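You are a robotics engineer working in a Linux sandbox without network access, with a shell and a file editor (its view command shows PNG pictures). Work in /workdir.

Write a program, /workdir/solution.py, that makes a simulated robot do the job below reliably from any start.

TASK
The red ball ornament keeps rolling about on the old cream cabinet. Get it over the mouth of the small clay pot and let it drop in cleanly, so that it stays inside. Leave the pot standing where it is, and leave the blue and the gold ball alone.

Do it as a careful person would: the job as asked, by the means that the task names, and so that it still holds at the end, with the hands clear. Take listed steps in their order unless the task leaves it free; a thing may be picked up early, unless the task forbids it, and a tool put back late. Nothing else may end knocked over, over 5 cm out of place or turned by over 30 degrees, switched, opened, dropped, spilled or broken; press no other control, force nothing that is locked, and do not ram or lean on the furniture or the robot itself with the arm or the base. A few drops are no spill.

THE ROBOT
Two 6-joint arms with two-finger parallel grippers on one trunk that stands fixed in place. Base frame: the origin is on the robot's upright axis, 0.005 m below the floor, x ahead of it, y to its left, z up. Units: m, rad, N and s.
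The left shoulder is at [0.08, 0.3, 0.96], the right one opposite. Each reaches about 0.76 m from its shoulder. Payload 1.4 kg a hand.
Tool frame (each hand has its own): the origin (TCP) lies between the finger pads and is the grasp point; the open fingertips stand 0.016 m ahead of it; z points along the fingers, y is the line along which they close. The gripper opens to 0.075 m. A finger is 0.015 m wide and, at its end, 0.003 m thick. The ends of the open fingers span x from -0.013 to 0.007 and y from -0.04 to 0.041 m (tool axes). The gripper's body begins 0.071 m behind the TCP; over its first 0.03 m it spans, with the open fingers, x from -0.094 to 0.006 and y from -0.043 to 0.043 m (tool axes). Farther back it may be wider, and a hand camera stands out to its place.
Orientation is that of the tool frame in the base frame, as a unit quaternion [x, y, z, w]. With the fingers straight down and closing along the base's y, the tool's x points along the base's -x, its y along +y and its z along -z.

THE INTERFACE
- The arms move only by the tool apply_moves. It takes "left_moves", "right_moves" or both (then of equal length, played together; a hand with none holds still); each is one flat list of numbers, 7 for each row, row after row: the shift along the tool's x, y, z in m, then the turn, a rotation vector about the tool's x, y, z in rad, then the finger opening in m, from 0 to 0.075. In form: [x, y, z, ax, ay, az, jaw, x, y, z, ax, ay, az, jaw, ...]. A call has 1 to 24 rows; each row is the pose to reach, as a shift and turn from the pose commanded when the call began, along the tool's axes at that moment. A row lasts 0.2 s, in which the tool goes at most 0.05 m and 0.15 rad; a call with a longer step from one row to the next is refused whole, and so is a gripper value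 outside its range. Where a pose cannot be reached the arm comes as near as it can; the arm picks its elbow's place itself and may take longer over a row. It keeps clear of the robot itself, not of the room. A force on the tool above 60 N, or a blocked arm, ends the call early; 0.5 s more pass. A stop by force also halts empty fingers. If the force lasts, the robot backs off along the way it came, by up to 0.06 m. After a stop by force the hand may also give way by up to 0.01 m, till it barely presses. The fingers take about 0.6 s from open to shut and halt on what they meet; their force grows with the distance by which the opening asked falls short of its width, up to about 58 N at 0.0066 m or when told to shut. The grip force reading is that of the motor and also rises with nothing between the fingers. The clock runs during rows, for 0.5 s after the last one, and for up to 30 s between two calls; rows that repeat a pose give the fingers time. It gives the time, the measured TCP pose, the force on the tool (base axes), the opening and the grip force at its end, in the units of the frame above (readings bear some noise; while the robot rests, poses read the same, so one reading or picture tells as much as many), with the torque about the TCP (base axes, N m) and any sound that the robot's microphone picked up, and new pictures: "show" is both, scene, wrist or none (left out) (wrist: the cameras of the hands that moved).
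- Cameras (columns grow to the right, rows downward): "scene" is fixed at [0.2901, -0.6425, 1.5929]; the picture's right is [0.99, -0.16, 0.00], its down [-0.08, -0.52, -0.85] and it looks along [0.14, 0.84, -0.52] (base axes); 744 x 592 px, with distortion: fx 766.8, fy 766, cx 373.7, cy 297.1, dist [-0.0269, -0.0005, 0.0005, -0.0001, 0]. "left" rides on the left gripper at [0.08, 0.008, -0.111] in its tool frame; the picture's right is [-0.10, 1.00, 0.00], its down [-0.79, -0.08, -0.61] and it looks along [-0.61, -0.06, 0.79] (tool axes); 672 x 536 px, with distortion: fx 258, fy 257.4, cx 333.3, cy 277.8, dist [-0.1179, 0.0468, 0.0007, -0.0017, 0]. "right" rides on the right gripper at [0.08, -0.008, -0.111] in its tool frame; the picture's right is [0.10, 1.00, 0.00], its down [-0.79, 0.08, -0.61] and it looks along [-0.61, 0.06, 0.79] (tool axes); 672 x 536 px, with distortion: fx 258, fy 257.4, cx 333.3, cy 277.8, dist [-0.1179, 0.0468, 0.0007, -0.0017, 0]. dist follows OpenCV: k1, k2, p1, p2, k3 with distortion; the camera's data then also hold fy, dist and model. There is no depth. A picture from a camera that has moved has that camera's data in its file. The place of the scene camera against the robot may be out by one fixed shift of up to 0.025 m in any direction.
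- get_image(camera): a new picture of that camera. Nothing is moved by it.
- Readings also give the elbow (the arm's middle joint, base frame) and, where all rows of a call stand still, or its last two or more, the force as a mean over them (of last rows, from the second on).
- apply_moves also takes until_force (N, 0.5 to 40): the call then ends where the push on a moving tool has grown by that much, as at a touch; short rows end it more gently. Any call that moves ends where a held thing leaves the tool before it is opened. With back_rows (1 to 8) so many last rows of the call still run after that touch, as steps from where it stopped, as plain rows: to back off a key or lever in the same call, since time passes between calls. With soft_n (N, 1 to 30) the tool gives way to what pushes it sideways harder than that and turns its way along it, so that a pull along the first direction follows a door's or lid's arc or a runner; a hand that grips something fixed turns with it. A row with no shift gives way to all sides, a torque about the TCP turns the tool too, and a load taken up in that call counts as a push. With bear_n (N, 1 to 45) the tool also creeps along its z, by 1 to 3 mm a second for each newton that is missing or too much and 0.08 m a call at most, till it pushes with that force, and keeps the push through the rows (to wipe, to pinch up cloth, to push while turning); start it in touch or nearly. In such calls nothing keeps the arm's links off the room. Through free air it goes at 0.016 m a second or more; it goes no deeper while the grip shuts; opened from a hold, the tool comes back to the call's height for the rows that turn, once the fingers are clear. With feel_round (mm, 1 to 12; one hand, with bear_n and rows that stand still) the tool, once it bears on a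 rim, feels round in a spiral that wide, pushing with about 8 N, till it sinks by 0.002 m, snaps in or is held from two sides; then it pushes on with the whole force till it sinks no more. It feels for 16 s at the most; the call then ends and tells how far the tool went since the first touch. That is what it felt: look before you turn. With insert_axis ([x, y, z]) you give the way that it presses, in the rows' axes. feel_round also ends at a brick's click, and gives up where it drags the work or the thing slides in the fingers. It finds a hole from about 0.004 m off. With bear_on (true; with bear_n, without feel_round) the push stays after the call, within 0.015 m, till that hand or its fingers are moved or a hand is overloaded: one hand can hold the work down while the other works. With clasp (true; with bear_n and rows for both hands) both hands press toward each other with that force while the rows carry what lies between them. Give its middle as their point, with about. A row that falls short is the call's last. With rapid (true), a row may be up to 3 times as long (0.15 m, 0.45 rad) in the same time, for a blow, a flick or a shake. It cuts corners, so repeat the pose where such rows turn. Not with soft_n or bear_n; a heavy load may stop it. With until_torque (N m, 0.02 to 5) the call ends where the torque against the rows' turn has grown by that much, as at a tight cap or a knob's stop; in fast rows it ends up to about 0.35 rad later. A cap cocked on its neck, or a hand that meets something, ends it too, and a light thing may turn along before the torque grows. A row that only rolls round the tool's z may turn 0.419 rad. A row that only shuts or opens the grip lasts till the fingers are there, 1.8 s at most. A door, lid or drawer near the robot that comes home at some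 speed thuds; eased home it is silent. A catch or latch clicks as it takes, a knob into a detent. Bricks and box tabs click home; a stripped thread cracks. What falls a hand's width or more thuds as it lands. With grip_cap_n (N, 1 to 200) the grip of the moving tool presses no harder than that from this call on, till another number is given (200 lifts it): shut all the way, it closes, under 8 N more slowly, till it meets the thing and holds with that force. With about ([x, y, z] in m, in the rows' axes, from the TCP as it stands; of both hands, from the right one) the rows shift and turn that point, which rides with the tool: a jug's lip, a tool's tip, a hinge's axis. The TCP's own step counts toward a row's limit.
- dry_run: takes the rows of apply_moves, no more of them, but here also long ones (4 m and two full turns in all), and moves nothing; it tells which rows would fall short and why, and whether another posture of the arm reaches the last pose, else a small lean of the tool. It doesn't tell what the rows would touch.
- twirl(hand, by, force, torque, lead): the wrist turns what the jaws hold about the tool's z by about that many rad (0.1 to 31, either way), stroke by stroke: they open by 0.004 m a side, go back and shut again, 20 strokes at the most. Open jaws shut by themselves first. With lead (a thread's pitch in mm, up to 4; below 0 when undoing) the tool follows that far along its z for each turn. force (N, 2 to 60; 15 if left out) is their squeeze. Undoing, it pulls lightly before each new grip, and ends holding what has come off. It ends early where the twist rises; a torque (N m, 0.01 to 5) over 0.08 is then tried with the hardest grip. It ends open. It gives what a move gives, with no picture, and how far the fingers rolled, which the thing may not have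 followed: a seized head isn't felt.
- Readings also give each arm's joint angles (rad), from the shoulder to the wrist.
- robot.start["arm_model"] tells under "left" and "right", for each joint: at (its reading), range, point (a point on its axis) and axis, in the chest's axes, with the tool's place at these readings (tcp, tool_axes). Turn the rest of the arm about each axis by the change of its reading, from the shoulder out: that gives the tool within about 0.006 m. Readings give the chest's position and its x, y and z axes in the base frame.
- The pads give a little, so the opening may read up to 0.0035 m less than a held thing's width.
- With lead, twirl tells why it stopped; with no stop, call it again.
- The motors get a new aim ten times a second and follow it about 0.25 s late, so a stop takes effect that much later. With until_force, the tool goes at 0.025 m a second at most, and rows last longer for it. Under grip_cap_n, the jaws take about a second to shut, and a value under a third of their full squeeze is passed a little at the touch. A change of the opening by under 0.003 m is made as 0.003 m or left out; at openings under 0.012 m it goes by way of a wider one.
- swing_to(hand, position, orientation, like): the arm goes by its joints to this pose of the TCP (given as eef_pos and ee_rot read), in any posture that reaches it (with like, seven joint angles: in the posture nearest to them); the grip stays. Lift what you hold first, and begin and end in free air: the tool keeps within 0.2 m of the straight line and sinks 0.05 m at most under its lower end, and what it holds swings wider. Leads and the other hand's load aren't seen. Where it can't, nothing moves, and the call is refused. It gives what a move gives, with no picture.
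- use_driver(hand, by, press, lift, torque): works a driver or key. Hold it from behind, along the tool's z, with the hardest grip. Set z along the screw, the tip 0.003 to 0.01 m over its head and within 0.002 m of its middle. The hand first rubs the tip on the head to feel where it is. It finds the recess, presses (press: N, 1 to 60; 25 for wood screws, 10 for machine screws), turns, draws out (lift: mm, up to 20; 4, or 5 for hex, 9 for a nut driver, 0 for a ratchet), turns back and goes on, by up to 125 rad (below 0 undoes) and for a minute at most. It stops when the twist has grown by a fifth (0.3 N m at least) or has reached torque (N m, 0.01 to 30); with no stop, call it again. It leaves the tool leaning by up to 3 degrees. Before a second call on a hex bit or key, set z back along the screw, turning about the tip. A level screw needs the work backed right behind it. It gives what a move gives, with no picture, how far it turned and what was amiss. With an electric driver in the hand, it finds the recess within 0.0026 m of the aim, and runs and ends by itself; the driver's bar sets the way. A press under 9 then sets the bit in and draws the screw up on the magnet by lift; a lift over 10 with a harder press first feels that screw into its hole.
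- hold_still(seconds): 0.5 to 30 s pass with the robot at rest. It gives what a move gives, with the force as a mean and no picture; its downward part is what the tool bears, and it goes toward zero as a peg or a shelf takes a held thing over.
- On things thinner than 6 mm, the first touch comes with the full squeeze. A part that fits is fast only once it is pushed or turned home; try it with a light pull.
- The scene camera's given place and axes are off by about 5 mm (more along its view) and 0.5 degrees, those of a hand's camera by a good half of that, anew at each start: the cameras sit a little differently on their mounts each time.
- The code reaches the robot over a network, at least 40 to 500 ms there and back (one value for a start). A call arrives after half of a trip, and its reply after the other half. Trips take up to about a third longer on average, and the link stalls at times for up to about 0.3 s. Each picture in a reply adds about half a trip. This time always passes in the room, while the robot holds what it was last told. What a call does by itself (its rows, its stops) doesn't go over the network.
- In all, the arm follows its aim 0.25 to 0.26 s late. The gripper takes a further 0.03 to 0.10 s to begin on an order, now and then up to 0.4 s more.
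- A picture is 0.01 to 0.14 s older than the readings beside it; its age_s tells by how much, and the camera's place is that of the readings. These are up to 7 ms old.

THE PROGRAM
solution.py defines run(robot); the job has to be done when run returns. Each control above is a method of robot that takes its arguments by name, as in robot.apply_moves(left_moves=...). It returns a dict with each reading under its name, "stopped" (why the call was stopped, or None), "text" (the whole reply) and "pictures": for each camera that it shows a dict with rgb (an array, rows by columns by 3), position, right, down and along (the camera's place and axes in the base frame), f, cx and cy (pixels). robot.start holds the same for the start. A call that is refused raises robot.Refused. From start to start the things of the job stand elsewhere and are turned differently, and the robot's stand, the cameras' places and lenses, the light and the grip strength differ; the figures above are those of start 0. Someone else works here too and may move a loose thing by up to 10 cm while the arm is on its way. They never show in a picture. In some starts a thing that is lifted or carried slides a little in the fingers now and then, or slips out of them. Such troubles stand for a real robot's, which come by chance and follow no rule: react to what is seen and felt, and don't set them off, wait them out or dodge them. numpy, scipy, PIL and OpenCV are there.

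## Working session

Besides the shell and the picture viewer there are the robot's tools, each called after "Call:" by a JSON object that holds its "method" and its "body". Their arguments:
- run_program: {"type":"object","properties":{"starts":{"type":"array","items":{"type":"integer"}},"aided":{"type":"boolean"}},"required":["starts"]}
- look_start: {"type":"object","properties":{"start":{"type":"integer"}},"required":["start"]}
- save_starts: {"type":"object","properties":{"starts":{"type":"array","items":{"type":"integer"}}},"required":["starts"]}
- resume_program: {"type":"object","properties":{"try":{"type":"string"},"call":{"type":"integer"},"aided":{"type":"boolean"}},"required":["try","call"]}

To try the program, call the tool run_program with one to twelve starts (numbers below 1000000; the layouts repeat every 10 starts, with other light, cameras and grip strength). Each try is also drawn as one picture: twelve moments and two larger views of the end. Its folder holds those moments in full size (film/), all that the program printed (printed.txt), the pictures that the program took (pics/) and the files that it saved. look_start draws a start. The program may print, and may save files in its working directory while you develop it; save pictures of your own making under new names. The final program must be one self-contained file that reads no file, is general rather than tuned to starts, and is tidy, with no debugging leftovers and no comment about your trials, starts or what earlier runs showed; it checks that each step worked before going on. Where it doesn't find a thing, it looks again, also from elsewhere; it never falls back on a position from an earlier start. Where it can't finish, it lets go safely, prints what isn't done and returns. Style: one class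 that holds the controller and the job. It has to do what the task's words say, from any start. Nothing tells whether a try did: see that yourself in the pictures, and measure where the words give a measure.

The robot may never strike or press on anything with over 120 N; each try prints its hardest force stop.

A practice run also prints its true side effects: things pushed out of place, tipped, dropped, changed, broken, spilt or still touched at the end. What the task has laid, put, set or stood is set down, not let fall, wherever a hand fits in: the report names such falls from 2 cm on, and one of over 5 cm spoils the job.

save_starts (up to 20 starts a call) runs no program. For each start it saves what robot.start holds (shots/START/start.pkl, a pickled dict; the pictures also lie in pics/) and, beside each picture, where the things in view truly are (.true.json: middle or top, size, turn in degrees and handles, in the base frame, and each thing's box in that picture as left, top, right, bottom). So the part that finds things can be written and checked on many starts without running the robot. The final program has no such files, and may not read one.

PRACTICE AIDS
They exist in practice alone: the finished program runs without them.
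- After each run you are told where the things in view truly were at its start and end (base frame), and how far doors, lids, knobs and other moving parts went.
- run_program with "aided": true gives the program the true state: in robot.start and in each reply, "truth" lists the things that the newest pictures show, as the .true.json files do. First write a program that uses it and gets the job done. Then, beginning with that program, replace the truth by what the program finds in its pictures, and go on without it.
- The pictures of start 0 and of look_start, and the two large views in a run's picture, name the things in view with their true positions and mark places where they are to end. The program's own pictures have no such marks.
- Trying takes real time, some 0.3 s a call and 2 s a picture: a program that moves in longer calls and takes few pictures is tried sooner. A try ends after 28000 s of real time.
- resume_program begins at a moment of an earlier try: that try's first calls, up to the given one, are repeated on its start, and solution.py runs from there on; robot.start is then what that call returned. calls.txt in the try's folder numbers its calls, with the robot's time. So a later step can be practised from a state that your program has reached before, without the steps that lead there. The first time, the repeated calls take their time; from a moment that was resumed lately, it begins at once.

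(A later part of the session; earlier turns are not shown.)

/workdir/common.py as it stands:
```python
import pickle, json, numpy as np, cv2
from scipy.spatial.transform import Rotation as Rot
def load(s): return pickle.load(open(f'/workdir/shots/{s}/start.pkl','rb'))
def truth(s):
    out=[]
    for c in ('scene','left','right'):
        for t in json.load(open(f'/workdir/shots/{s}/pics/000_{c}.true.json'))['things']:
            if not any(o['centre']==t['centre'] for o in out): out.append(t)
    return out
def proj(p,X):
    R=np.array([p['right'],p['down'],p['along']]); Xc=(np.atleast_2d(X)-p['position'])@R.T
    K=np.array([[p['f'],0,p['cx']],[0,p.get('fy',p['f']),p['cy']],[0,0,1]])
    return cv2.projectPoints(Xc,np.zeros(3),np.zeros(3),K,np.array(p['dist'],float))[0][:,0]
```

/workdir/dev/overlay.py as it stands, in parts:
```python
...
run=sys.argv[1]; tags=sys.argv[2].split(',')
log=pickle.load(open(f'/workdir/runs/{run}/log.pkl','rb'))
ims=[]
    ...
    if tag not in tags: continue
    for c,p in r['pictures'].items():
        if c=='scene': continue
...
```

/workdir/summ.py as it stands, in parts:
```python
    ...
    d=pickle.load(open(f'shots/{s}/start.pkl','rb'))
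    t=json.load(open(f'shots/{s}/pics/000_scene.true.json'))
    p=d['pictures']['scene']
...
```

View /workdir/pics/ov.png

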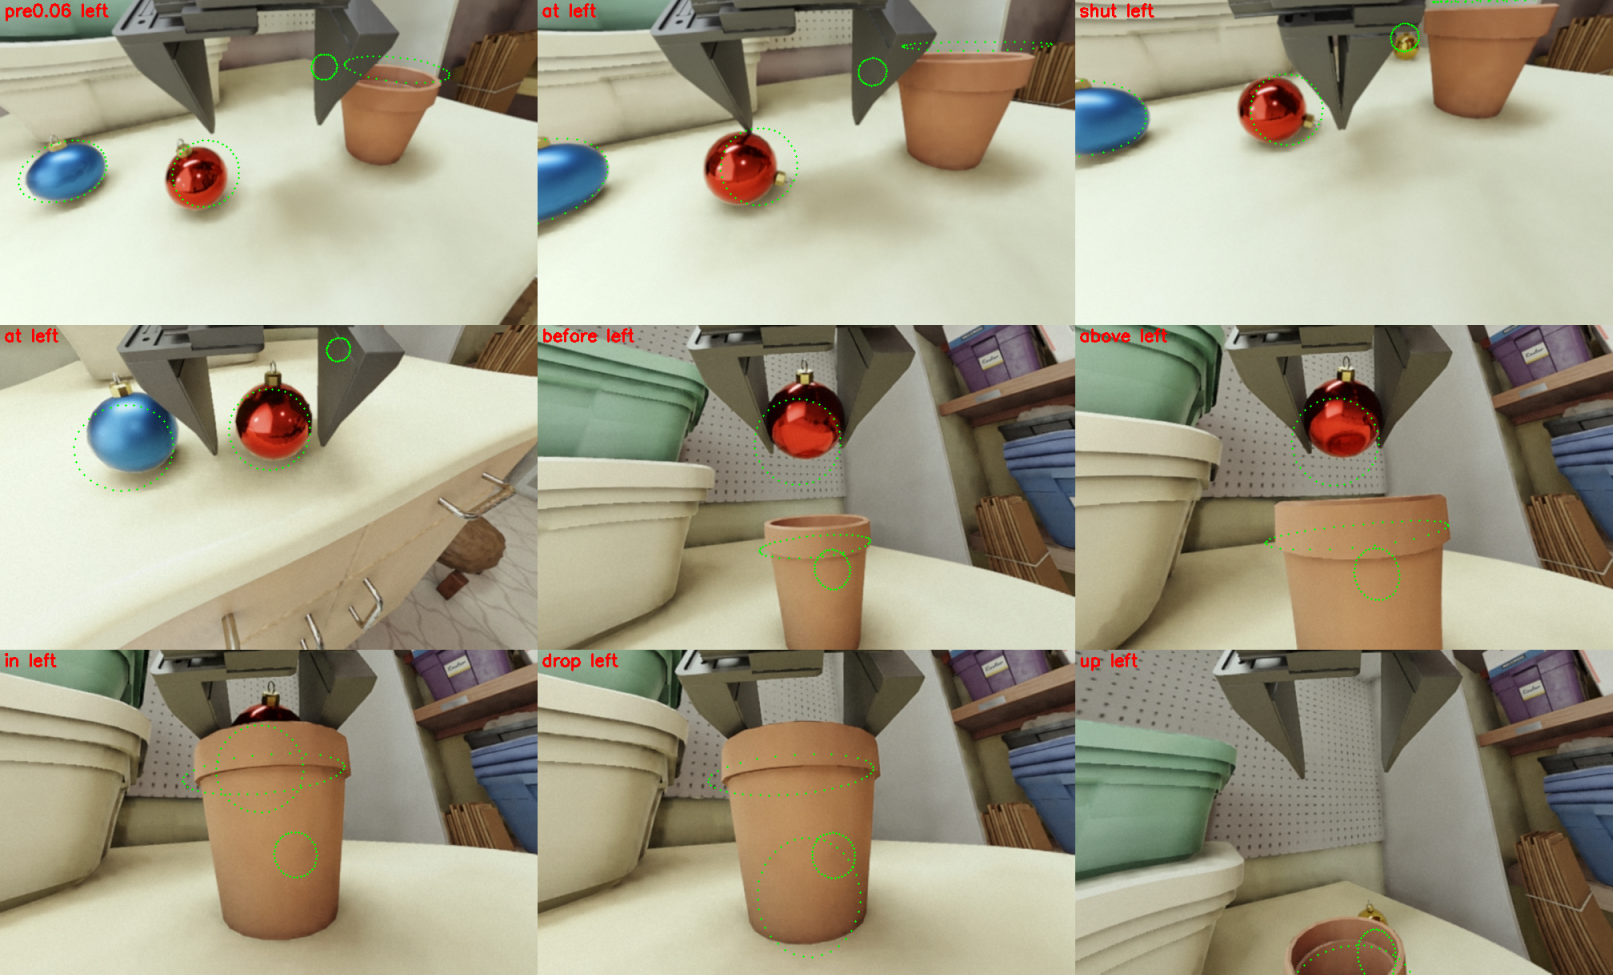

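Call:
{"method": "save_starts", "body": {"starts": [20,21,22,23,24,25,26,27,28,29,30,31,32,33,34,35,36,37,38,39]}}

```text
shots/20: start.pkl, pics/000_scene.true.json, pics/000_right.true.json, pics/000_left.true.json
shots/21: start.pkl, pics/000_scene.true.json, pics/000_right.true.json, pics/000_left.true.json
shots/22: start.pkl, pics/000_scene.true.json, pics/000_right.true.json, pics/000_left.true.json
shots/23: start.pkl, pics/000_scene.true.json, pics/000_right.true.json, pics/000_left.true.json
shots/24: start.pkl, pics/000_scene.true.json, pics/000_right.true.json, pics/000_left.true.json
shots/25: start.pkl, pics/000_scene.true.json, pics/000_right.true.json, pics/000_left.true.json
shots/26: start.pkl, pics/000_scene.true.json, pics/000_right.true.json, pics/000_left.true.json
shots/27: start.pkl, pics/000_scene.true.json, pics/000_right.true.json, pics/000_left.true.json
shots/28: start.pkl, pics/000_scene.true.json, pics/000_right.true.json, pics/000_left.true.json
shots/29: start.pkl, pics/000_scene.true.json, pics/000_right.true.json, pics/000_left.true.json
shots/30: start.pkl, pics/000_scene.true.json, pics/000_right.true.json, pics/000_left.true.json
shots/31: start.pkl, pics/000_scene.true.json, pics/000_right.true.json, pics/000_left.true.json
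shots/32: start.pkl, pics/000_scene.true.json, pics/000_right.true.json, pics/000_left.true.json
shots/33: start.pkl, pics/000_scene.true.json, pics/000_right.true.json, pics/000_left.true.json
shots/34: start.pkl, pics/000_scene.true.json, pics/000_right.true.json, pics/000_left.true.json
shots/35: start.pkl, pics/000_scene.true.json, pics/000_right.true.json, pics/000_left.true.json
shots/36: start.pkl, pics/000_scene.true.json, pics/000_right.true.json, pics/000_left.true.json
shots/37: start.pkl, pics/000_scene.true.json, pics/000_right.true.json, pics/000_left.true.json
shots/38: start.pkl, pics/000_scene.true.json, pics/000_right.true.json, pics/000_left.true.json
shots/39: start.pkl, pics/000_scene.true.json, pics/000_right.true.json, pics/000_left.true.json
```

Call:
{"method": "save_starts", "body": {"starts": [40,41,42,43,44,45,46,47,48,49,50,51,52,53,54,55,56,57,58,59]}}

```text
shots/40: start.pkl, pics/000_scene.true.json, pics/000_right.true.json, pics/000_left.true.json
shots/41: start.pkl, pics/000_scene.true.json, pics/000_right.true.json, pics/000_left.true.json
shots/42: start.pkl, pics/000_scene.true.json, pics/000_right.true.json, pics/000_left.true.json
shots/43: start.pkl, pics/000_scene.true.json, pics/000_right.true.json, pics/000_left.true.json
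shots/44: start.pkl, pics/000_scene.true.json, pics/000_right.true.json, pics/000_left.true.json
shots/45: start.pkl, pics/000_scene.true.json, pics/000_right.true.json, pics/000_left.true.json
shots/46: start.pkl, pics/000_scene.true.json, pics/000_right.true.json, pics/000_left.true.json
shots/47: start.pkl, pics/000_scene.true.json, pics/000_right.true.json, pics/000_left.true.json
shots/48: start.pkl, pics/000_scene.true.json, pics/000_right.true.json, pics/000_left.true.json
shots/49: start.pkl, pics/000_scene.true.json, pics/000_right.true.json, pics/000_left.true.json
shots/50: start.pkl, pics/000_scene.true.json, pics/000_right.true.json, pics/000_left.true.json
shots/51: start.pkl, pics/000_scene.true.json, pics/000_right.true.json, pics/000_left.true.json
shots/52: start.pkl, pics/000_scene.true.json, pics/000_right.true.json, pics/000_left.true.json
shots/53: start.pkl, pics/000_scene.true.json, pics/000_right.true.json, pics/000_left.true.json
shots/54: start.pkl, pics/000_scene.true.json, pics/000_right.true.json, pics/000_left.true.json
shots/55: start.pkl, pics/000_scene.true.json, pics/000_right.true.json, pics/000_left.true.json
shots/56: start.pkl, pics/000_scene.true.json, pics/000_right.true.json, pics/000_left.true.json
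shots/57: start.pkl, pics/000_scene.true.json, pics/000_right.true.json, pics/000_left.true.json
shots/58: start.pkl, pics/000_scene.true.json, pics/000_right.true.json, pics/000_left.true.json
shots/59: start.pkl, pics/000_scene.true.json, pics/000_right.true.json, pics/000_left.true.json
```

```bash
cd /workdir; cat >> common.py <<'E'
GOLD={0:(.718,-.195),1:(.719,-.224),2:(.705,-.217),3:(.734,-.182),4:(.766,-.245),5:(.808,-.097),6:(.809,-.124),7:(.691,-.212),8:(.772,-.227),9:(.712,-.192)}
def named(s):
    """true places of a start by name"""
    tr=truth(s%10); balls=[t for t in tr if 'ball' in t['name']]; pot=[t for t in tr if 'pot' in t['name']][0]
    top=pot['foot_top_z'][0]; out={'top':top,'size':balls[0]['size'],'potsize':pot['size'],'pot':np.array([*pot['centre'][:2],top])}
    out['red']=np.array(balls[0]['centre']); out['gold']=np.array([*GOLD[s%10],out['red'][2]])
    for b in balls[1:]:
        out['gold' if np.hypot(*(np.array(b['centre'][:2])-GOLD[s%10]))<.03 else 'blue']=np.array(b['centre'])
    return out
E
python3 - <<'E'
from common import *
tiles=[]
for s in range(60):
    d=load(s);p=d['pictures']['scene'];t=json.load(open(f'shots/{s}/pics/000_scene.true.json'))['things']
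    t0=truth(s%10)
    if t[0]['centre']!=t0[0]['centre'] or t[0]['size']!=t0[0]['size']: print('differs',s,t[0],t0[0])
    row=[]
    for th in t[:2]:
        if 'box' not in th: print(s,th['name'],'no box'); row.append(np.zeros((90,90,3),np.uint8)); continue
        b=th['box'];c=np.array([b[0]+b[2],b[1]+b[3]])/2;w=max(b[2]-b[0],b[3]-b[1])*.7;k=45/w
        row.append(cv2.warpAffine(p['rgb'][:,:,::-1],np.array([[k,0,45-k*c[0]],[0,k,45-k*c[1]]]),(90,90)))
    im=np.hstack(row); cv2.putText(im,str(s),(0,12),0,.45,(255,0,0),1); tiles.append(im)
cv2.imwrite('pics/crops.png',np.vstack([np.hstack(tiles[i:i+6]) for i in range(0,60,6)]))
print(named(6))
E
```

```text
{'top': 0.91, 'size': [0.056, 0.056, 0.061], 'potsize': [0.101, 0.101, 0.095], 'pot': array([ 0.543, -0.152,  0.91 ]), 'red': array([0.643, 0.045, 0.94 ]), 'gold': array([ 0.809, -0.124,  0.94 ]), 'blue': array([0.596, 0.145, 0.94 ])}
```

View /workdir/pics/crops.png

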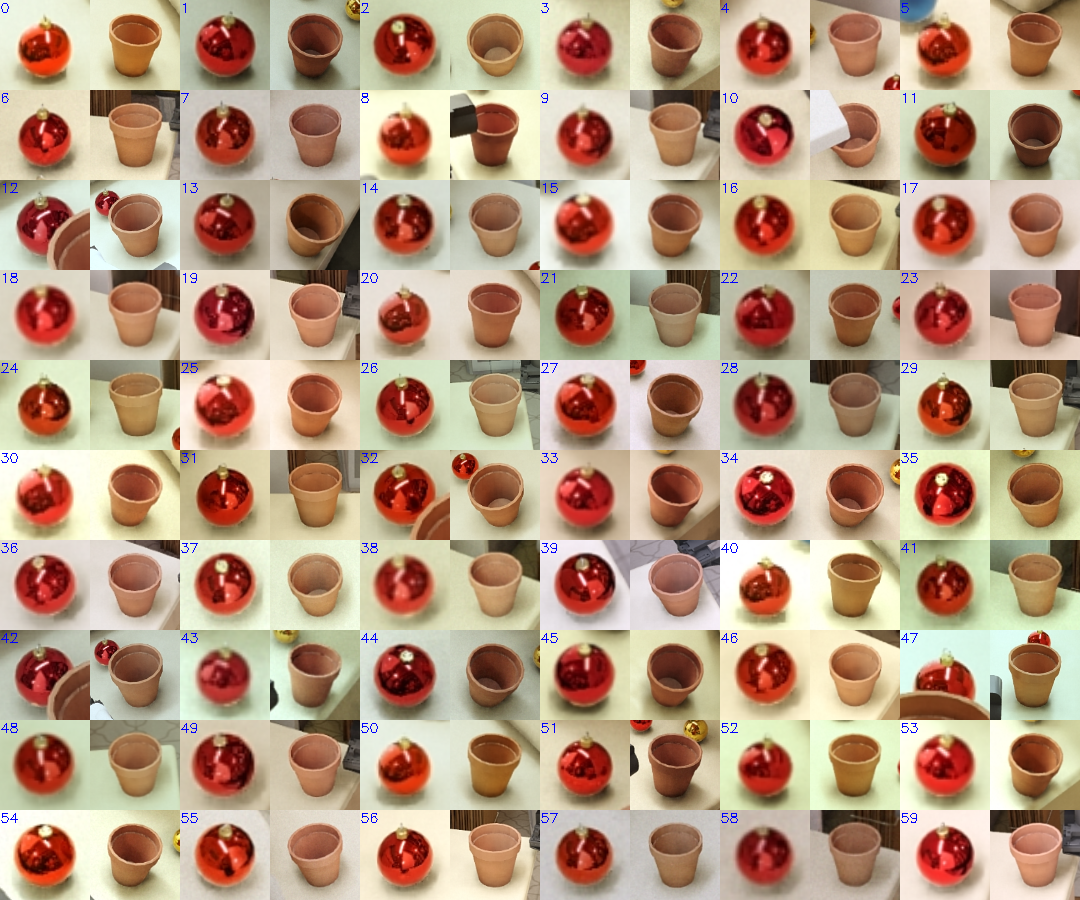

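```bash
cd /workdir; python3 - <<'E'
from common import *
can=np.full((700,1400,3),255,np.uint8)
cols={'red':(0,0,255),'pot':(0,100,160),'gold':(0,210,210),'blue':(255,0,0),'table':(0,160,0)}
st={k:[] for k in cols}
for s in range(60):
    d=load(s);p=d['pictures']['scene'];t=json.load(open(f'shots/{s}/pics/000_scene.true.json'))['things'];n=named(s)
    L=np.log(cv2.GaussianBlur(p['rgb'].astype(np.float32),(0,0),1)+8); C=np.dstack([L[...,0]-L[...,1],L[...,1]-L[...,2]])
    g=np.array([[x,y,.9] for x in np.arange(.42,.7,.02) for y in np.arange(-.3,.35,.02)]);u=np.int32(proj(p,g));u=u[(u>=0).all(1)&(u[:,0]<744)&(u[:,1]<592)]
    tc=C[u[:,1],u[:,0]]; w=np.median(tc,0); st['table'].append([*w,*np.percentile(tc-w,[10,90],axis=0).T.ravel()])
    for th in t:
        if 'box' not in th or 'drawer' in th['name']: continue
        k=min(('red','pot','gold','blue'),key=lambda k:np.linalg.norm(n[k][:2]-th['centre'][:2]))
        b=th['box'];m=np.zeros(C.shape[:2],np.uint8)
        cv2.ellipse(m,((b[0]+b[2])//2,(b[1]+b[3])//2),(int((b[2]-b[0])*.35),int((b[3]-b[1])*.35)),0,0,360,1,-1)
        v=C[m>0]-w
        if len(v)<50: continue
        st[k].append([*np.median(v,0),*np.percentile(v,[10,90],axis=0).T.ravel()])
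        for q in v[::max(1,len(v)//60)]: cv2.circle(can,(int(300+q[0]*150),int(400-q[1]*150)),0,cols[k],-1)
        q=np.median(v,0); cv2.circle(can,(int(1000+q[0]*150),int(400-q[1]*150)),2,cols[k],-1)
for o in (300,1000):
    for a in np.arange(-1.5,2.6,.5):
        cv2.line(can,(int(o+a*150),0),(int(o+a*150),700),(200,200,200) if a else (0,0,0)); cv2.line(can,(0,int(400-a*150)),(1400,int(400-a*150)),(200,200,200) if a else (0,0,0))
cv2.imwrite('pics/col.png',can)
for k,v in st.items(): print(k,'\n',np.round(np.percentile(v,[0,5,50,95,100],axis=0),2))
E
```

```text
red 
 [[ 1.   -0.24  0.24  1.16 -0.39 -0.12]
 [ 1.15 -0.16  0.38  1.37 -0.29 -0.  ]
 [ 1.38  0.18  0.71  1.71  0.04  0.33]
 [ 1.65  0.64  0.9   1.97  0.27  0.94]
 [ 1.71  0.87  1.06  2.05  0.32  1.28]]
pot 
 [[ 0.25  0.1  -0.01  0.35 -0.07  0.17]
 [ 0.29  0.15  0.24  0.37  0.1   0.21]
 [ 0.42  0.27  0.3   0.55  0.2   0.35]
 [ 0.69  0.53  0.41  0.88  0.42  0.68]
 [ 0.75  0.69  0.5   0.93  0.48  0.84]]
gold 
 [[0.18 0.61 0.08 0.36 0.08 0.73]
 [0.2  0.7  0.1  0.38 0.35 0.83]
 [0.26 0.96 0.14 0.47 0.47 1.16]
 [0.29 1.22 0.2  0.59 0.64 1.45]
 [0.32 1.47 0.21 0.63 0.72 1.7 ]]
blue 
 [[-0.76 -0.51 -0.87 -0.56 -0.63 -0.41]
 [-0.72 -0.5  -0.8  -0.53 -0.6  -0.37]
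 [-0.61 -0.42 -0.69 -0.37 -0.5  -0.27]
 [-0.45 -0.29 -0.49 -0.18 -0.37 -0.14]
 [-0.25 -0.23 -0.42 -0.07 -0.36 -0.1 ]]
table 
 [[-0.12 -0.01 -0.04  0.01 -0.11  0.03]
 [-0.07  0.02 -0.03  0.02 -0.09  0.03]
 [ 0.    0.1  -0.01  0.11 -0.04  0.12]
 [ 0.06  0.19 -0.    0.32 -0.02  0.24]
 [ 0.08  0.23 -0.    0.47 -0.    0.54]]
```

View /workdir/pics/col.png

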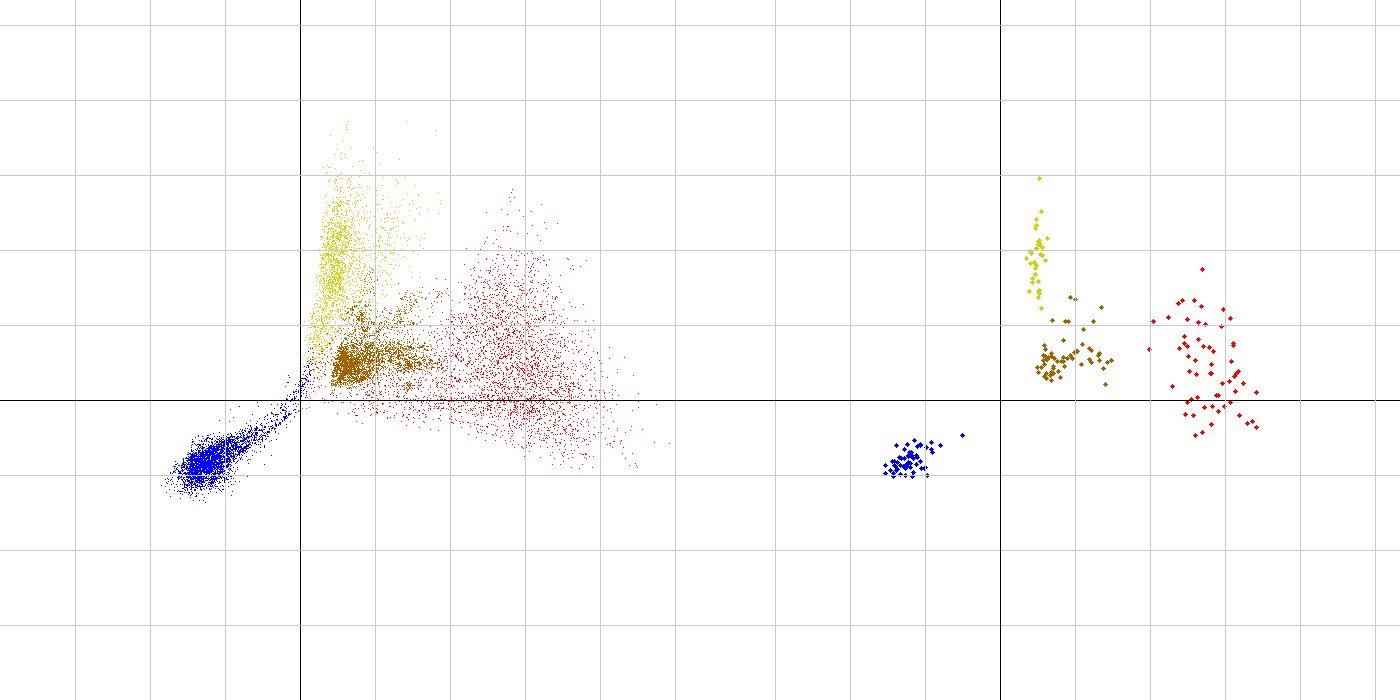

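```bash
cd /workdir; cat > dev/vis.py <<'E'
import numpy as np, cv2
from scipy.spatial.transform import Rotation as Rot
from scipy.optimize import least_squares
UP=np.array([0,0,1.])
BALL=0.027
POT=np.array([[0.031,0.0],[0.0445,0.071],[0.048,0.071],[0.0495,0.092]])
def unit(v): return v/np.linalg.norm(v,axis=-1,keepdims=True)
def ramp(v,a,b): return np.clip((v-a)/(b-a),0,1)
def project(pic,pts):
    z=pts[...,2]; ok=z>0.4*np.linalg.norm(pts,axis=-1)
    z=np.where(ok,z,1); x,y=pts[...,0]/z,pts[...,1]/z
    k1,k2,p1,p2,k3=pic.get('dist',np.zeros(5)); q=x*x+y*y; g=1+q*(k1+q*(k2+q*k3))
    u=pic['f']*(x*g+2*p1*x*y+p2*(q+2*x*x))+pic['cx']; v=pic.get('fy',pic['f'])*(y*g+p1*(q+2*y*y)+2*p2*x*y)+pic['cy']
    return np.where(ok[...,None],np.stack([u,v],-1),-1e4)
def sample(im,uv):
    uv=uv.astype(np.float32)
    return cv2.remap(im,uv[...,0],uv[...,1],cv2.INTER_LINEAR,borderMode=cv2.BORDER_CONSTANT,borderValue=(np.nan,)*3)
def outline(kind,c,up):
    """c: (H,3) camera frame; pot: centre of mouth"""
    c=c[:,None]
    if kind!='pot':
        d=np.linalg.norm(c,axis=-1,keepdims=True); e=unit(np.cross(c,up)); f=unit(np.cross(c,e))
        a=np.linspace(0,2*np.pi,40,endpoint=False)[:,None]
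        return c+BALL/np.sqrt(np.maximum(1-(BALL/d)**2,.1))*(np.cos(a)*e+np.sin(a)*f)
    H=POT[-1,1]; high=-(c@up); flat=-c-high[...,None]*up; far=np.linalg.norm(flat,axis=-1); e=unit(flat); f=np.cross(up,e)
    def graze(a,b):
        return np.arccos(np.clip((a[0]+(high+H-a[1])*(b[0]-a[0])/(b[1]-a[1]))/far,-1,.99))
    gb,gc=graze(POT[0],POT[1]),graze(POT[2],POT[3])
    t=np.linspace(-1,1,12)*.95; s=np.linspace(0,1,20)*.96+.02
    body=np.linspace(POT[0],POT[1],11)[1:-2]; col=np.linspace(POT[2],POT[3],5)[1:-1]
    side=np.vstack([body,col]); ang=np.hstack([gb.repeat(len(body),1),gc.repeat(len(col),1)])
    top=np.where(high>0,gc+s*(2*np.pi-2*gc),gc*(1-2*s))
    a=np.hstack([gb*t,ang,top,-ang[:,::-1]])[...,None]
    rz=np.vstack([[POT[0]]*len(t),side,[POT[3]]*len(s),side[::-1]])
    return c+rz[:,:1]*(np.cos(a)*e+np.sin(a)*f)+(rz[:,1:]-H)*up
def colours(pic,eye,R,top=.9):
    rgb=cv2.GaussianBlur(pic['rgb'].astype(np.float32),(0,0),.8); L=np.log(rgb+8)
    C=np.dstack([L[...,0]-L[...,1],L[...,1]-L[...,2],L[...,1]])
    g=np.stack(np.meshgrid(np.arange(.4,.85,.015),np.arange(-.35,.4,.015),[top]),-1)[:,:,0]
    w=sample(C,project(pic,(g-eye)@R)).reshape(-1,3); w=w[np.isfinite(w[:,0])]; w=w[(abs(w[:,0])<.2)]
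    w=np.median(w[w[:,2]>=np.median(w[:,2])],0) if len(w)>10 else [0,.1]
    a,b=C[...,0]-w[0],C[...,1]-w[1]
    gold=ramp(b-1.3*a,.15,.4)*ramp(a,.04,.12)
    return rgb,dict(red=ramp(a,.55,1.05)*ramp(a-b,-.2,.1),gold=gold,blue=ramp(-a-b,.4,.7)*ramp(-b,.1,.2),pot=ramp(a,.1,.22)*ramp(a,1.25,.95)*(1-gold))
def score(pic,mask,kind,c,up):
    o=project(pic,outline(kind,c,up)[:,::2]); m=o.mean(1,keepdims=True)
    i1,i2,out=(sample(mask,m+k*(o-m)) for k in (.45,.85,1.2))
    return np.nan_to_num((i1+i2)/2-.8*out*i2).mean(1)
def search(pic,mask,kind,cands,up,step):
    u=project(pic,cands); h,w=mask.shape
    mid=cands-(kind=='pot')*.035*up
    ok=np.nan_to_num(sample(cv2.blur(mask,(7,7)),project(pic,mid)[:,None]))[:,0]>.25
    if not ok.any(): return None,0
    c=cands[ok]; s=score(pic,mask,kind,c,up); c=c[np.argsort(-s)[:8]]
    g=np.stack(np.meshgrid(*[[-1,0,1]]*3),-1).reshape(-1,3)
    for k in (.6,.4,.2):
        t=c[:,None]+k*step*g; s=score(pic,mask,kind,t.reshape(-1,3),up).reshape(len(c),-1); c=t[np.arange(len(c)),s.argmax(1)]
    return c[s.max(1).argmax()],s.max()
def refine(pic,rgb,mask,kind,c,up,dbg=None):
    e=unit(np.cross(up,c)); lean=np.array([e,np.cross(up,e)])
    x=np.r_[c,0,0]
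    def shape(x): return project(pic,outline(kind,x[None,:3],unit(up+x[3:]@lean))[0])
    o=shape(x); size=np.linalg.norm(o-o.mean(0),axis=1).mean()
    for reach in (.25*size+2,.1*size+2,3):
        o=shape(x); t=unit(np.roll(o,-1,0)-np.roll(o,1,0)+1e-9); n=np.c_[t[:,1],-t[:,0]]; n*=np.sign(np.sum(n*(o-o.mean(0)),1))[:,None]
        d=np.arange(-int(min(reach,25))-4,int(min(reach,25))+4.1,.5); line=o[:,None]+d[:,None]*n[:,None]
        m,col=sample(mask,line),sample(rgb,line)
        step=(m[:,:-16]+m[:,4:-12])/2-(m[:,12:-4]+m[:,16:])/2
        grad=np.linalg.norm(col[:,9:-7]-col[:,7:-9],axis=2)
        gate=np.nan_to_num(ramp(step,.15,.5)); resp=np.nan_to_num(grad)*gate
        k=np.clip(resp.argmax(1),1,resp.shape[1]-2); i=np.arange(len(o))
        g0,g1,g2=(grad[i,k+j] for j in(-1,0,1)); good=(gate[i,k]>.5)&(g1>=g0)&(g1>=g2)&(g1>3)
        if good.sum()<10: return None
        off=d[8:-8][k]+.25*(g0-g2)/np.minimum(g0-2*g1+g2,-1e-6)
        pts=(o+off[:,None]*n)[good]; ng=n[good]
        sc=max(.5,.012*size,reach/8)
        fit=least_squares(lambda x:np.r_[np.sum((shape(x)[good]-pts)*ng,1),x[3:]/.15*sc],x,loss='cauchy',f_scale=sc,x_scale=[.001]*3+[.02]*2,max_nfev=15)
        x=fit.x
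    res=fit.fun[:-2]; inl=abs(res)<2*sc
    return dict(c=x[:3],up=unit(up+x[3:]@lean),support=inl.sum()/len(o),rms=np.sqrt(np.mean(res[inl]**2)),size=size,o=shape(x),pts=pts,inl=inl,n=ng,good=good,x=x,lean=lean,up0=up)
def find(pic,top=.9,kinds=('red','blue','gold','pot'),zs=(0,)):
    R=np.array([pic['right'],pic['down'],pic['along']]).T; eye=np.array(pic['position']); up=R[2]
    rgb,M=colours(pic,eye,R,top); out={}
    for k in kinds:
        g=np.stack(np.meshgrid(np.arange(.33,1,.015),np.arange(-.48,.58,.015),top+(POT[-1,1] if k=='pot' else BALL)+np.array(zs)),-1).reshape(-1,3)
        c,s=search(pic,M[k],k,(g-eye)@R,up,.015)
        if s<.3: continue
        r=refine(pic,rgb,M[k],k,c,up)
        if r: r.update(score=score(pic,M[k],k,r['c'][None],r['up'])[0],s0=s,R=R,eye=eye); out[k]=r
    return out
def draw(pic,r,S=150):
    m=r['o'].mean(0); k=S/2/(r['size']*1.45); M=np.array([[k,0,S/2-k*m[0]],[0,k,S/2-k*m[1]]])
    im=cv2.warpAffine(pic['rgb'][:,:,::-1],M,(S,S))
    T=lambda p:np.int32(np.round((p@M[:,:2].T+M[:,2])*16))
    cv2.polylines(im,[T(r['o'])],True,(0,255,0),1,cv2.LINE_AA,4)
    for p,i in zip(T(r['pts']),r['inl']): cv2.circle(im,tuple(p),20,(255,0,0) if i else (255,0,255),-1,cv2.LINE_AA,4)
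    return im
E
cat > dev/t_scene.py <<'E'
import sys,time; sys.path[:0]=['/workdir','/workdir/dev']
from common import *; from vis import *
tiles=[]; st={k:[] for k in('red','blue','gold','pot')}
for s in range(60):
    p=load(s)['pictures']['scene']; n=named(s); t0=time.time(); f=find(p); dt=time.time()-t0
    err={}
    for k,r in f.items():
        z=n['top']+(n['potsize'][2] if k=='pot' else n['size'][0]/2); v=r['R']@r['c']; t=(z-r['eye'][2])/v[2]; err[k]=(r['eye']+t*v)[:2]-n[k][:2]
        if np.linalg.norm(err[k])>.06: print(s,k,'false',np.round(r['eye']+t*v,2),np.round([t,r['score'],r['support'],r['rms']],2))
        else: st[k].append([t*(POT[-1,0]*2/n['potsize'][0] if k=='pot' else 2*BALL/n['size'][0]),r['score'],r['support'],r['rms'],1000*np.linalg.norm(err[k]),1000*np.linalg.norm(err[k]-err['red'])])
    for k in('red','pot'):
        if k not in f: print(s,k,'missing')
    if 'pot' in f: im=draw(p,f['pot'],120); cv2.putText(im,str(s),(0,12),0,.45,(255,0,0),1); tiles.append(im)
print(dt)
for k,v in st.items(): print(k,len(v),'scale score support rms err relerr\n',np.round(np.percentile(v,[0,5,50,95,100],axis=0),2))
while len(tiles)%10: tiles.append(tiles[0]*0)
cv2.imwrite('/workdir/pics/fit.png',np.vstack([np.hstack(tiles[i:i+10]) for i in range(0,len(tiles),10)]))
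E
python3 dev/t_scene.py
```

```text
0.10626411437988281
red 60 scale score support rms err relerr
 [[ 0.9   0.53  0.38  0.14  3.42  0.  ]
 [ 0.91  0.64  0.65  0.16  6.48  0.  ]
 [ 0.93  0.86  0.85  0.27 18.28  0.  ]
 [ 0.97  0.92  0.93  0.37 29.69  0.  ]
 [ 0.99  0.94  1.    0.53 42.17  0.  ]]
blue 56 scale score support rms err relerr
 [[ 0.92  0.49  0.42  0.15  3.36  0.16]
 [ 0.93  0.59  0.54  0.16  6.34  0.4 ]
 [ 0.95  0.88  0.85  0.23 19.43  1.48]
 [ 0.98  0.95  0.92  0.43 30.28  4.1 ]
 [ 0.99  0.96  1.    0.5  42.9   4.93]]
gold 58 scale score support rms err relerr
 [[ 0.94  0.34  0.3   0.22  3.4   0.13]
 [ 0.94  0.62  0.57  0.25  6.32  0.53]
 [ 0.96  0.86  0.85  0.34 17.97  1.97]
 [ 0.98  0.93  0.95  0.43 33.25  7.33]
 [ 0.99  0.94  0.98  0.47 40.54 10.24]]
pot 60 scale score support rms err relerr
 [[ 0.96  0.74  0.5   0.17  2.23  1.01]
 [ 0.98  0.78  0.61  0.23  7.27  1.12]
 [ 1.    0.96  0.78  0.35 17.92  4.6 ]
 [ 1.02  1.    0.89  0.45 31.47 12.18]
 [ 1.03  1.    0.93  0.54 35.23 14.39]]
```

View /workdir/pics/fit.png

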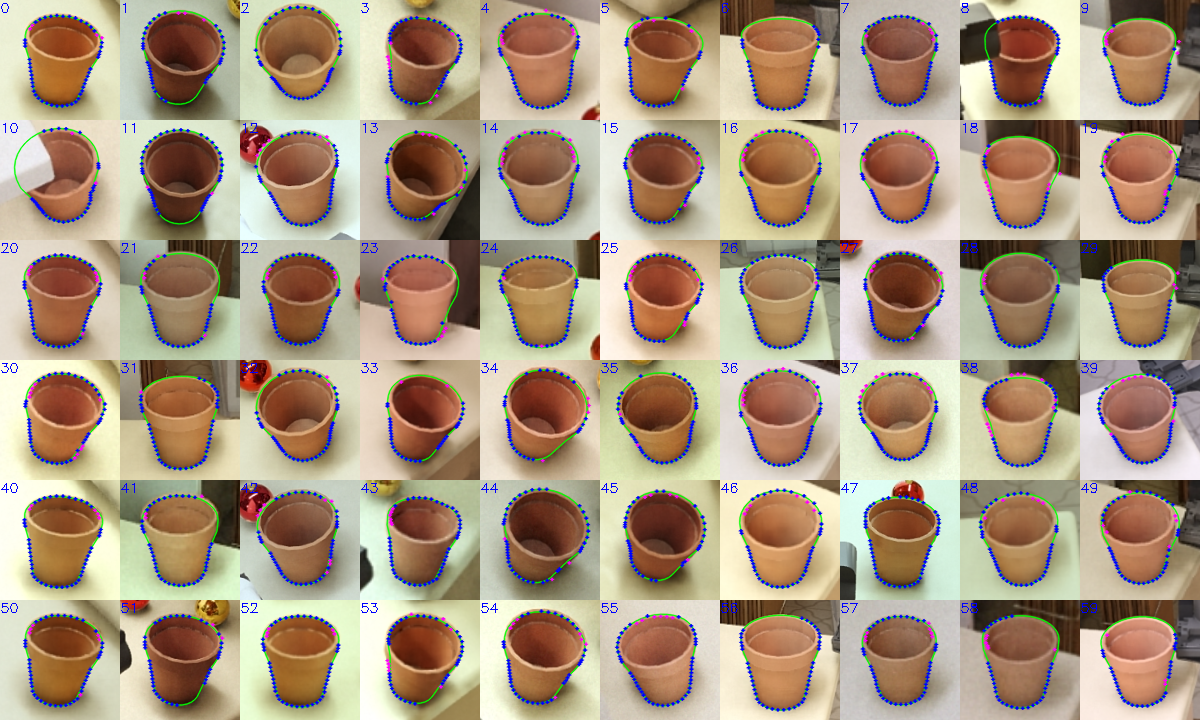

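```bash
cd /workdir; sed -i 's/^BALL=0.027/BALL=0.0255/' dev/vis.py; cat > dev/t_hand.py <<'E'
import sys,time,glob; sys.path[:0]=['/workdir','/workdir/dev']
from common import *; from vis import *
tiles=[]; data=[]
for run in sorted(glob.glob('/workdir/runs/00[23]_*')):
    s=int(run.split('start')[1]); n=named(s)
    for tag,rep in pickle.load(open(run+'/log.pkl','rb')):
        for cam,p in rep['pictures'].items():
            if cam=='scene' or tag=='start': continue
            f=find(p,n['top'],zs=(-.02,0,.02))
            tr=dict(n); tr['red']=np.array(rep['truth'][0]['centre']); tr['pot']=np.array([*[t for t in rep['truth'] if 'pot' in t['name']][0]['centre'][:2],n['top']])
            keep={}
            for k,r in f.items():
                X=r['eye']+r['R']@r['c']; e=np.linalg.norm((X-tr[k])[:2])
                if r['score']<.45 or r['support']<.35: continue
                if e>.07:
                    print(s,tag,cam,k,'false',np.round(X,2),np.round([r['score'],r['support'],r['rms']],2)); continue
                keep[k]=r
            if 'pot' in keep and tag in('before','above','in','up'):
                im=draw(p,f['pot'],130)[::-1,::-1].copy(); cv2.putText(im,f'{s} {tag}',(0,12),0,.45,(255,0,0),1); tiles.append(im)
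            elif tag in('before','above','in','up'): print(s,tag,'no pot',f.get('pot',{}).get('score'),f.get('pot',{}).get('support'))
            data.append(dict(s=s,tag=tag,cam=cam,f=keep,tr=tr,pic={k:v for k,v in p.items() if k!='rgb'},rep={k:v for k,v in rep.items() if k!='pictures'}))
pickle.dump(data,open('/workdir/dev/hand.pkl','wb'))
while len(tiles)%12: tiles.append(tiles[0]*0)
cv2.imwrite('/workdir/pics/fit.png',np.vstack([np.hstack(tiles[i:i+12]) for i in range(0,len(tiles),12)]))
E
python3 dev/t_hand.py 2>&1 | tail -40
```

```text
18 at right blue false [0.66 0.16 0.9 ] [0.66 0.35 0.33]
18 high right pot false [0.94 0.54 0.95] [0.68 0.46 0.33]
19 pre0.15 right pot false [ 0.98 -0.15  0.99] [0.65 0.37 0.43]
19 again right pot false [ 0.95 -0.13  0.99] [0.64 0.35 0.58]
19 pre.03 right pot false [ 0.98 -0.17  0.98] [0.66 0.54 0.33]
19 shut right pot false [ 0.93 -0.09  0.99] [0.67 0.39 0.38]
19 lift right pot false [ 0.97 -0.08  0.99] [0.66 0.41 0.41]
3 high right red false [ 0.68 -0.05  1.03] [0.54 0.38 0.33]
4 pre0.06 right pot false [ 1.11 -0.11  0.92] [0.78 0.48 0.38]
4 pre.03 right pot false [ 1.28 -0.1   0.91] [0.77 0.46 0.28]
4 at right gold false [ 0.89 -0.01  0.84] [0.75 0.52 0.43]
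4 at right pot false [0.99 0.25 0.97] [0.58 0.35 0.23]
4 shut right gold false [0.96 0.   0.83] [0.69 0.7  0.52]
4 shut right pot false [0.75 0.05 0.97] [0.71 0.52 0.49]
4 lift right gold false [ 0.91 -0.01  0.88] [0.58 0.35 0.39]
4 lift right pot false [0.85 0.12 0.94] [0.7  0.39 0.43]
4 high right gold false [ 0.89 -0.01  0.96] [0.64 0.52 0.46]
5 over right red false [0.57 0.28 0.85] [0.79 0.6  0.42]
5 over left gold false [ 0.55 -0.75  0.75] [0.46 0.57 0.5 ]
5 shut left pot false [ 0.99 -0.35  1.01] [0.87 0.46 0.26]
5 high left pot false [0.72 0.16 1.02] [0.63 0.39 0.47]
5 above left pot false [ 0.77 -0.12  1.01] [0.7  0.48 0.66]
5 above no pot 0.6989579 0.48148148148148145
5 up no pot 0.5498811 0.14814814814814814
7 pre0.15 left gold false [ 0.36 -0.83  0.7 ] [0.55 0.5  0.51]
7 up left pot false [ 1.02 -0.11  0.97] [0.72 0.54 0.4 ]
7 up no pot 0.7238775 0.5370370370370371
8 pre0.15 right pot false [0.97 0.56 0.91] [0.74 0.54 0.44]
8 lift right pot false [0.96 0.54 0.95] [0.71 0.35 0.25]
8 high right blue false [0.68 0.15 0.88] [0.79 0.38 0.39]
8 high right pot false [0.93 0.51 0.95] [0.78 0.44 0.38]
8 before right gold false [ 1.09 -0.18  0.92] [0.58 0.55 0.47]
8 above right gold false [ 1.04 -0.18  0.93] [0.69 0.45 0.4 ]
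8 above2 right blue false [0.67 0.17 0.87] [0.82 0.35 0.43]
8 above2 right gold false [ 1.01 -0.19  0.91] [0.65 0.48 0.48]
8 in right blue false [0.66 0.16 0.88] [0.82 0.38 0.39]
8 in right gold false [ 1.02 -0.19  0.87] [0.66 0.38 0.43]
8 drop right blue false [0.67 0.18 0.87] [0.84 0.4  0.45]
9 pre0.15 right pot false [0.85 0.5  0.98] [0.64 0.43 0.37]
9 drop right gold false [ 0.99 -0.16  0.81] [0.59 0.45 0.48]
```

View /workdir/pics/fit.png

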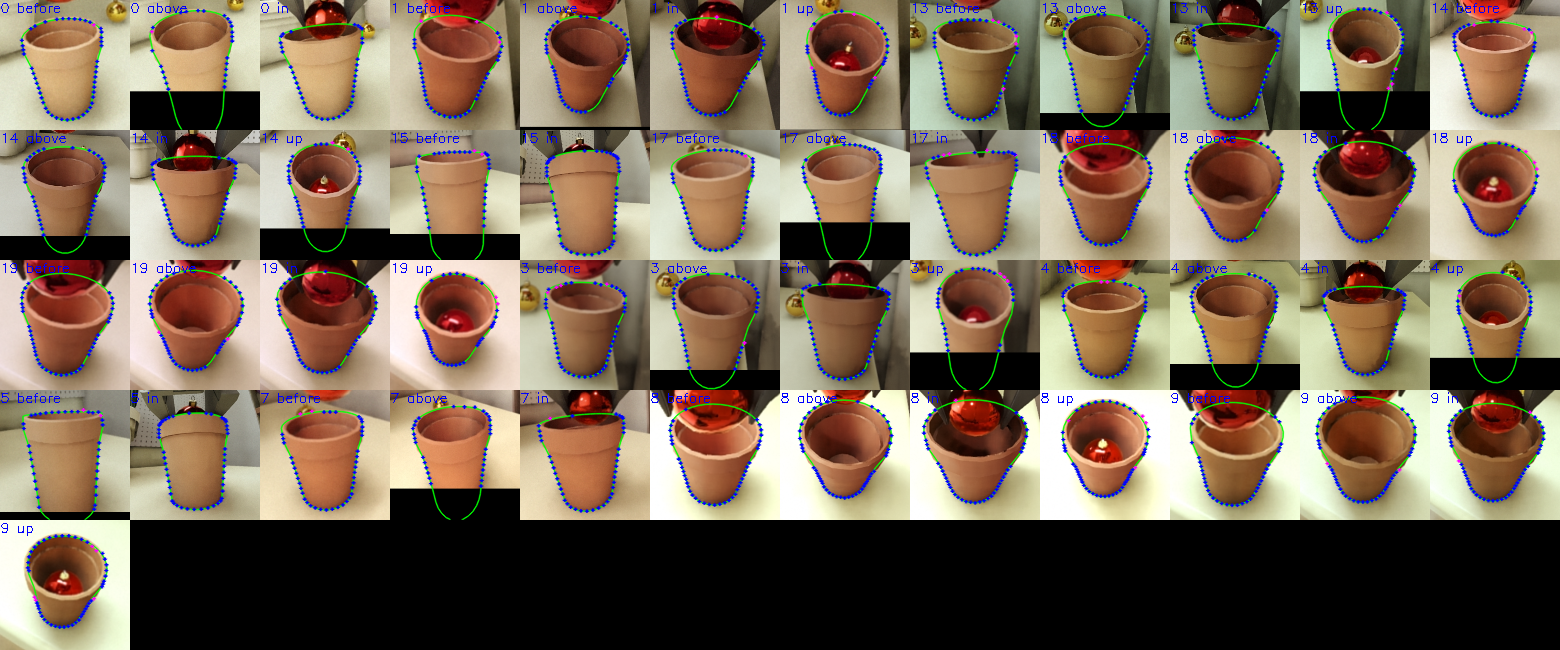

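```bash
cd /workdir; cat > dev/t_err.py <<'E'
import sys; sys.path[:0]=['/workdir','/workdir/dev']
from common import *; import vis; from vis import *
data=pickle.load(open('/workdir/dev/hand.pkl','rb'))
sel=[d for d in data if 'pot' in d['f'] and d['f']['pot']['support']>.7 and d['f']['pot']['size']>45][::2]
print(len(sel))
def res(d,x):
    r=d['f']['pot']; o=project(d['pic'],outline('pot',x[None,:3],unit(r['up0']+x[3:]@r['lean']))[0])
    return np.sum((o[r['good']]-r['pts'])*r['n'],1)[r['inl']]
def allres(v):
    POT[:]=[[v[0],0],[v[1],.071],[v[2],.071],[.0495,v[3]]]
    return np.concatenate([res(d,v[4+5*i:9+5*i]) for i,d in enumerate(sel)])
v0=np.r_[.031,.0445,.048,.092,np.concatenate([d['f']['pot']['x'] for d in sel])]
print(np.std(allres(v0)))
f=least_squares(allres,v0,x_scale=.001,max_nfev=8); print(f.x[:4],np.std(f.fun))
allres(v0)
def campose(d):
    p=d['pic']; R0=np.array([p['right'],p['down'],p['along']]).T; eye=p['position']; tcp=np.array(d['rep'][d['cam']+'_eef_pos']); tr=d['tr']
    ks=[k for k in d['f'] if k!='red' or (d['tag'] in('over','pre0.15','pre0.1','pre0.06','again','pre.03','at') and d['s']!=17)]
    if len(ks)<2 and 'pot' not in ks: return None
    def r(x):
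        E=Rot.from_rotvec(x[3:]).as_matrix(); R=E@R0; e=tcp+x[:3]+E@(eye-tcp); out=[x[:3]/.02,x[3:]/.1]
        for k in ks:
            q=d['f'][k]; sc=tr['potsize'][0]/.099
            X=np.r_[tr[k][:2],tr['top']+sc*(POT[-1,1] if k=='pot' else BALL)]
            o=project(p,outline(k,((X-e)@R/sc)[None],R[2])[0]); out.append(np.sum((o[q['good']]-q['pts'])*q['n'],1)[q['inl']]/2)
        return np.concatenate(out)
    f=least_squares(r,np.zeros(6),x_scale=[.001]*3+[.01]*3)
    return f.x,np.sqrt(np.diag(np.linalg.inv(f.jac.T@f.jac))),np.std(f.fun[6:])*2,ks
for d in data:
    if d['s'] not in(1,5,7,9,13) or d['tag'] in('again','pre0.1','pre.03','shut','above2','drop','lift','up'): continue
    c=campose(d)
    if c: print(d['s'],d['tag'].ljust(8),d['cam'].ljust(5),np.int32(np.round(c[0][:3]*1000)),np.round(np.degrees(c[0][3:]),1),'sd',np.round(c[1][:3].max()*1000,1),np.round(np.degrees(c[1][3:].max()),1),round(c[2],2),''.join(k[0] for k in c[3]))
E
python3 dev/t_err.py
```

```text
37
0.5455575160287983
[0.03210877 0.04486406 0.04856766 0.09289614] 0.42480741377100756
1 over     right [-1  2  5] [-2.9 -2.8  2.4] sd 3.0 0.5 0.3 rbgp
1 over     left  [ 0  7 -5] [-0.3  1.8  1. ] sd 4.8 0.5 0.36 rbgp
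1 pre0.15  right [-1  9  5] [-4.4 -1.9  1.7] sd 6.7 2.6 0.62 rbg
1 pre0.06  right [-3  6  4] [-3.8 -2.2  2.2] sd 2.3 2.1 0.94 rbg
1 at       right [-1  7  4] [-2.4 -4.3  0.9] sd 1.2 4.9 0.87 rg
1 high     right [-3  2  3] [-3.  -3.   2.1] sd 9.2 4.0 0.67 bg
1 before   right [-1  4  6] [-4.  -1.5  2.3] sd 3.5 1.4 0.59 bp
1 above    right [-3  2  5] [-3.  -2.5  0. ] sd 1.5 5.7 0.61 p
1 in       right [-2  3  4] [-3.2 -2.5 -0. ] sd 0.9 5.7 0.41 p
13 over     right [-5  2  3] [0.2 0.6 2.5] sd 4.6 0.6 0.41 rbgp
13 over     left  [ 0  2 -3] [-2.7  1.4  4. ] sd 4.8 0.6 0.28 rbgp
13 pre0.15  right [-5  4 -8] [-1.  -1.4  0.9] sd 8.5 3.7 0.6 rg
13 pre0.06  right [ 0  1 -4] [-0.5 -0.9  1. ] sd 4.1 4.4 0.82 rg
13 at       right [-3 -1 -2] [-0.1 -0.2  2.3] sd 1.4 4.6 0.74 rg
13 before   right [-2  3  1] [0.5 1.2 2.9] sd 2.1 0.9 0.58 gp
13 above    right [-3  2 -1] [0.  0.4 2.9] sd 1.1 0.5 0.82 gp
13 in       right [-4  0 -2] [0.3 0.3 2.6] sd 0.7 0.5 0.75 gp
5 over     right [ 5  7 12] [-1.7 -2.2  2.4] sd 10.5 1.2 0.73 bgp
5 over     left  [-7  7 -9] [-1.5  2.4  2.4] sd 3.7 0.9 0.42 rbp
5 pre0.15  left  [-6 11 -4] [-3.5  2.9  0.7] sd 11.2 4.4 0.28 rb
5 before   left  [  0   7 -18] [-2.1  1.9  0.6] sd 6.4 5.3 0.56 p
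5 in       left  [  1   6 -17] [-1.6  2.3 -0. ] sd 0.6 5.7 0.54 p
7 over     right [-6  0  4] [ 1.4  1.9 -2.7] sd 2.3 0.4 0.42 rbgp
7 over     left  [-9 -1 11] [-1.2 -2.   2.1] sd 2.3 0.4 0.38 rbgp
7 pre0.15  left  [-10 -10   1] [-1.7 -2.7  1.2] sd 2.1 0.9 0.47 rbp
7 pre0.06  left  [-10  -5   5] [-1.6 -3.2  1.9] sd 0.8 0.7 0.51 rbp
7 at       left  [-8 -5  7] [-0.5 -1.5  2.1] sd 0.5 0.6 0.77 rbp
7 high     left  [-9 -5  3] [-1.6 -2.6  1.6] sd 1.9 0.9 0.44 bp
7 before   left  [-11   1   2] [-2.6 -2.7 -0.7] sd 6.3 5.3 0.39 p
7 above    left  [-14  -1   5] [-2.5 -2.6 -0. ] sd 2.3 5.7 0.6 p
7 in       left  [-13  -3   4] [-2.1 -2.5  0. ] sd 1.5 5.7 0.45 p
9 over     right [-4 -3  8] [-2.7 -0.2  2.9] sd 1.6 0.3 0.59 rbgp
9 over     left  [-6  2  2] [-1.9 -1.4  0.3] sd 2.1 0.3 0.38 rbgp
9 pre0.15  right [-3 -4  4] [-2.1 -0.8  3.3] sd 2.1 0.4 0.37 rbg
9 pre0.06  right [-3 -3  3] [-1.9 -1.   3.4] sd 1.2 0.3 0.39 rbg
9 at       right [-2 -2  2] [-1.8 -1.2  3.3] sd 0.7 0.2 0.44 rbg
9 high     right [ 0 -4  1] [-2.2 -0.8  3.3] sd 2.0 0.6 0.39 gp
9 before   right [-3 -2  5] [-1.9 -0.3  3.6] sd 3.0 1.2 0.36 bp
9 above    right [-4 -2  5] [-1.9 -0.6  3.5] sd 1.3 0.7 0.47 bp
9 in       right [-5 -1  6] [-2.  -0.8  3.6] sd 0.8 0.6 0.49 bp
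```

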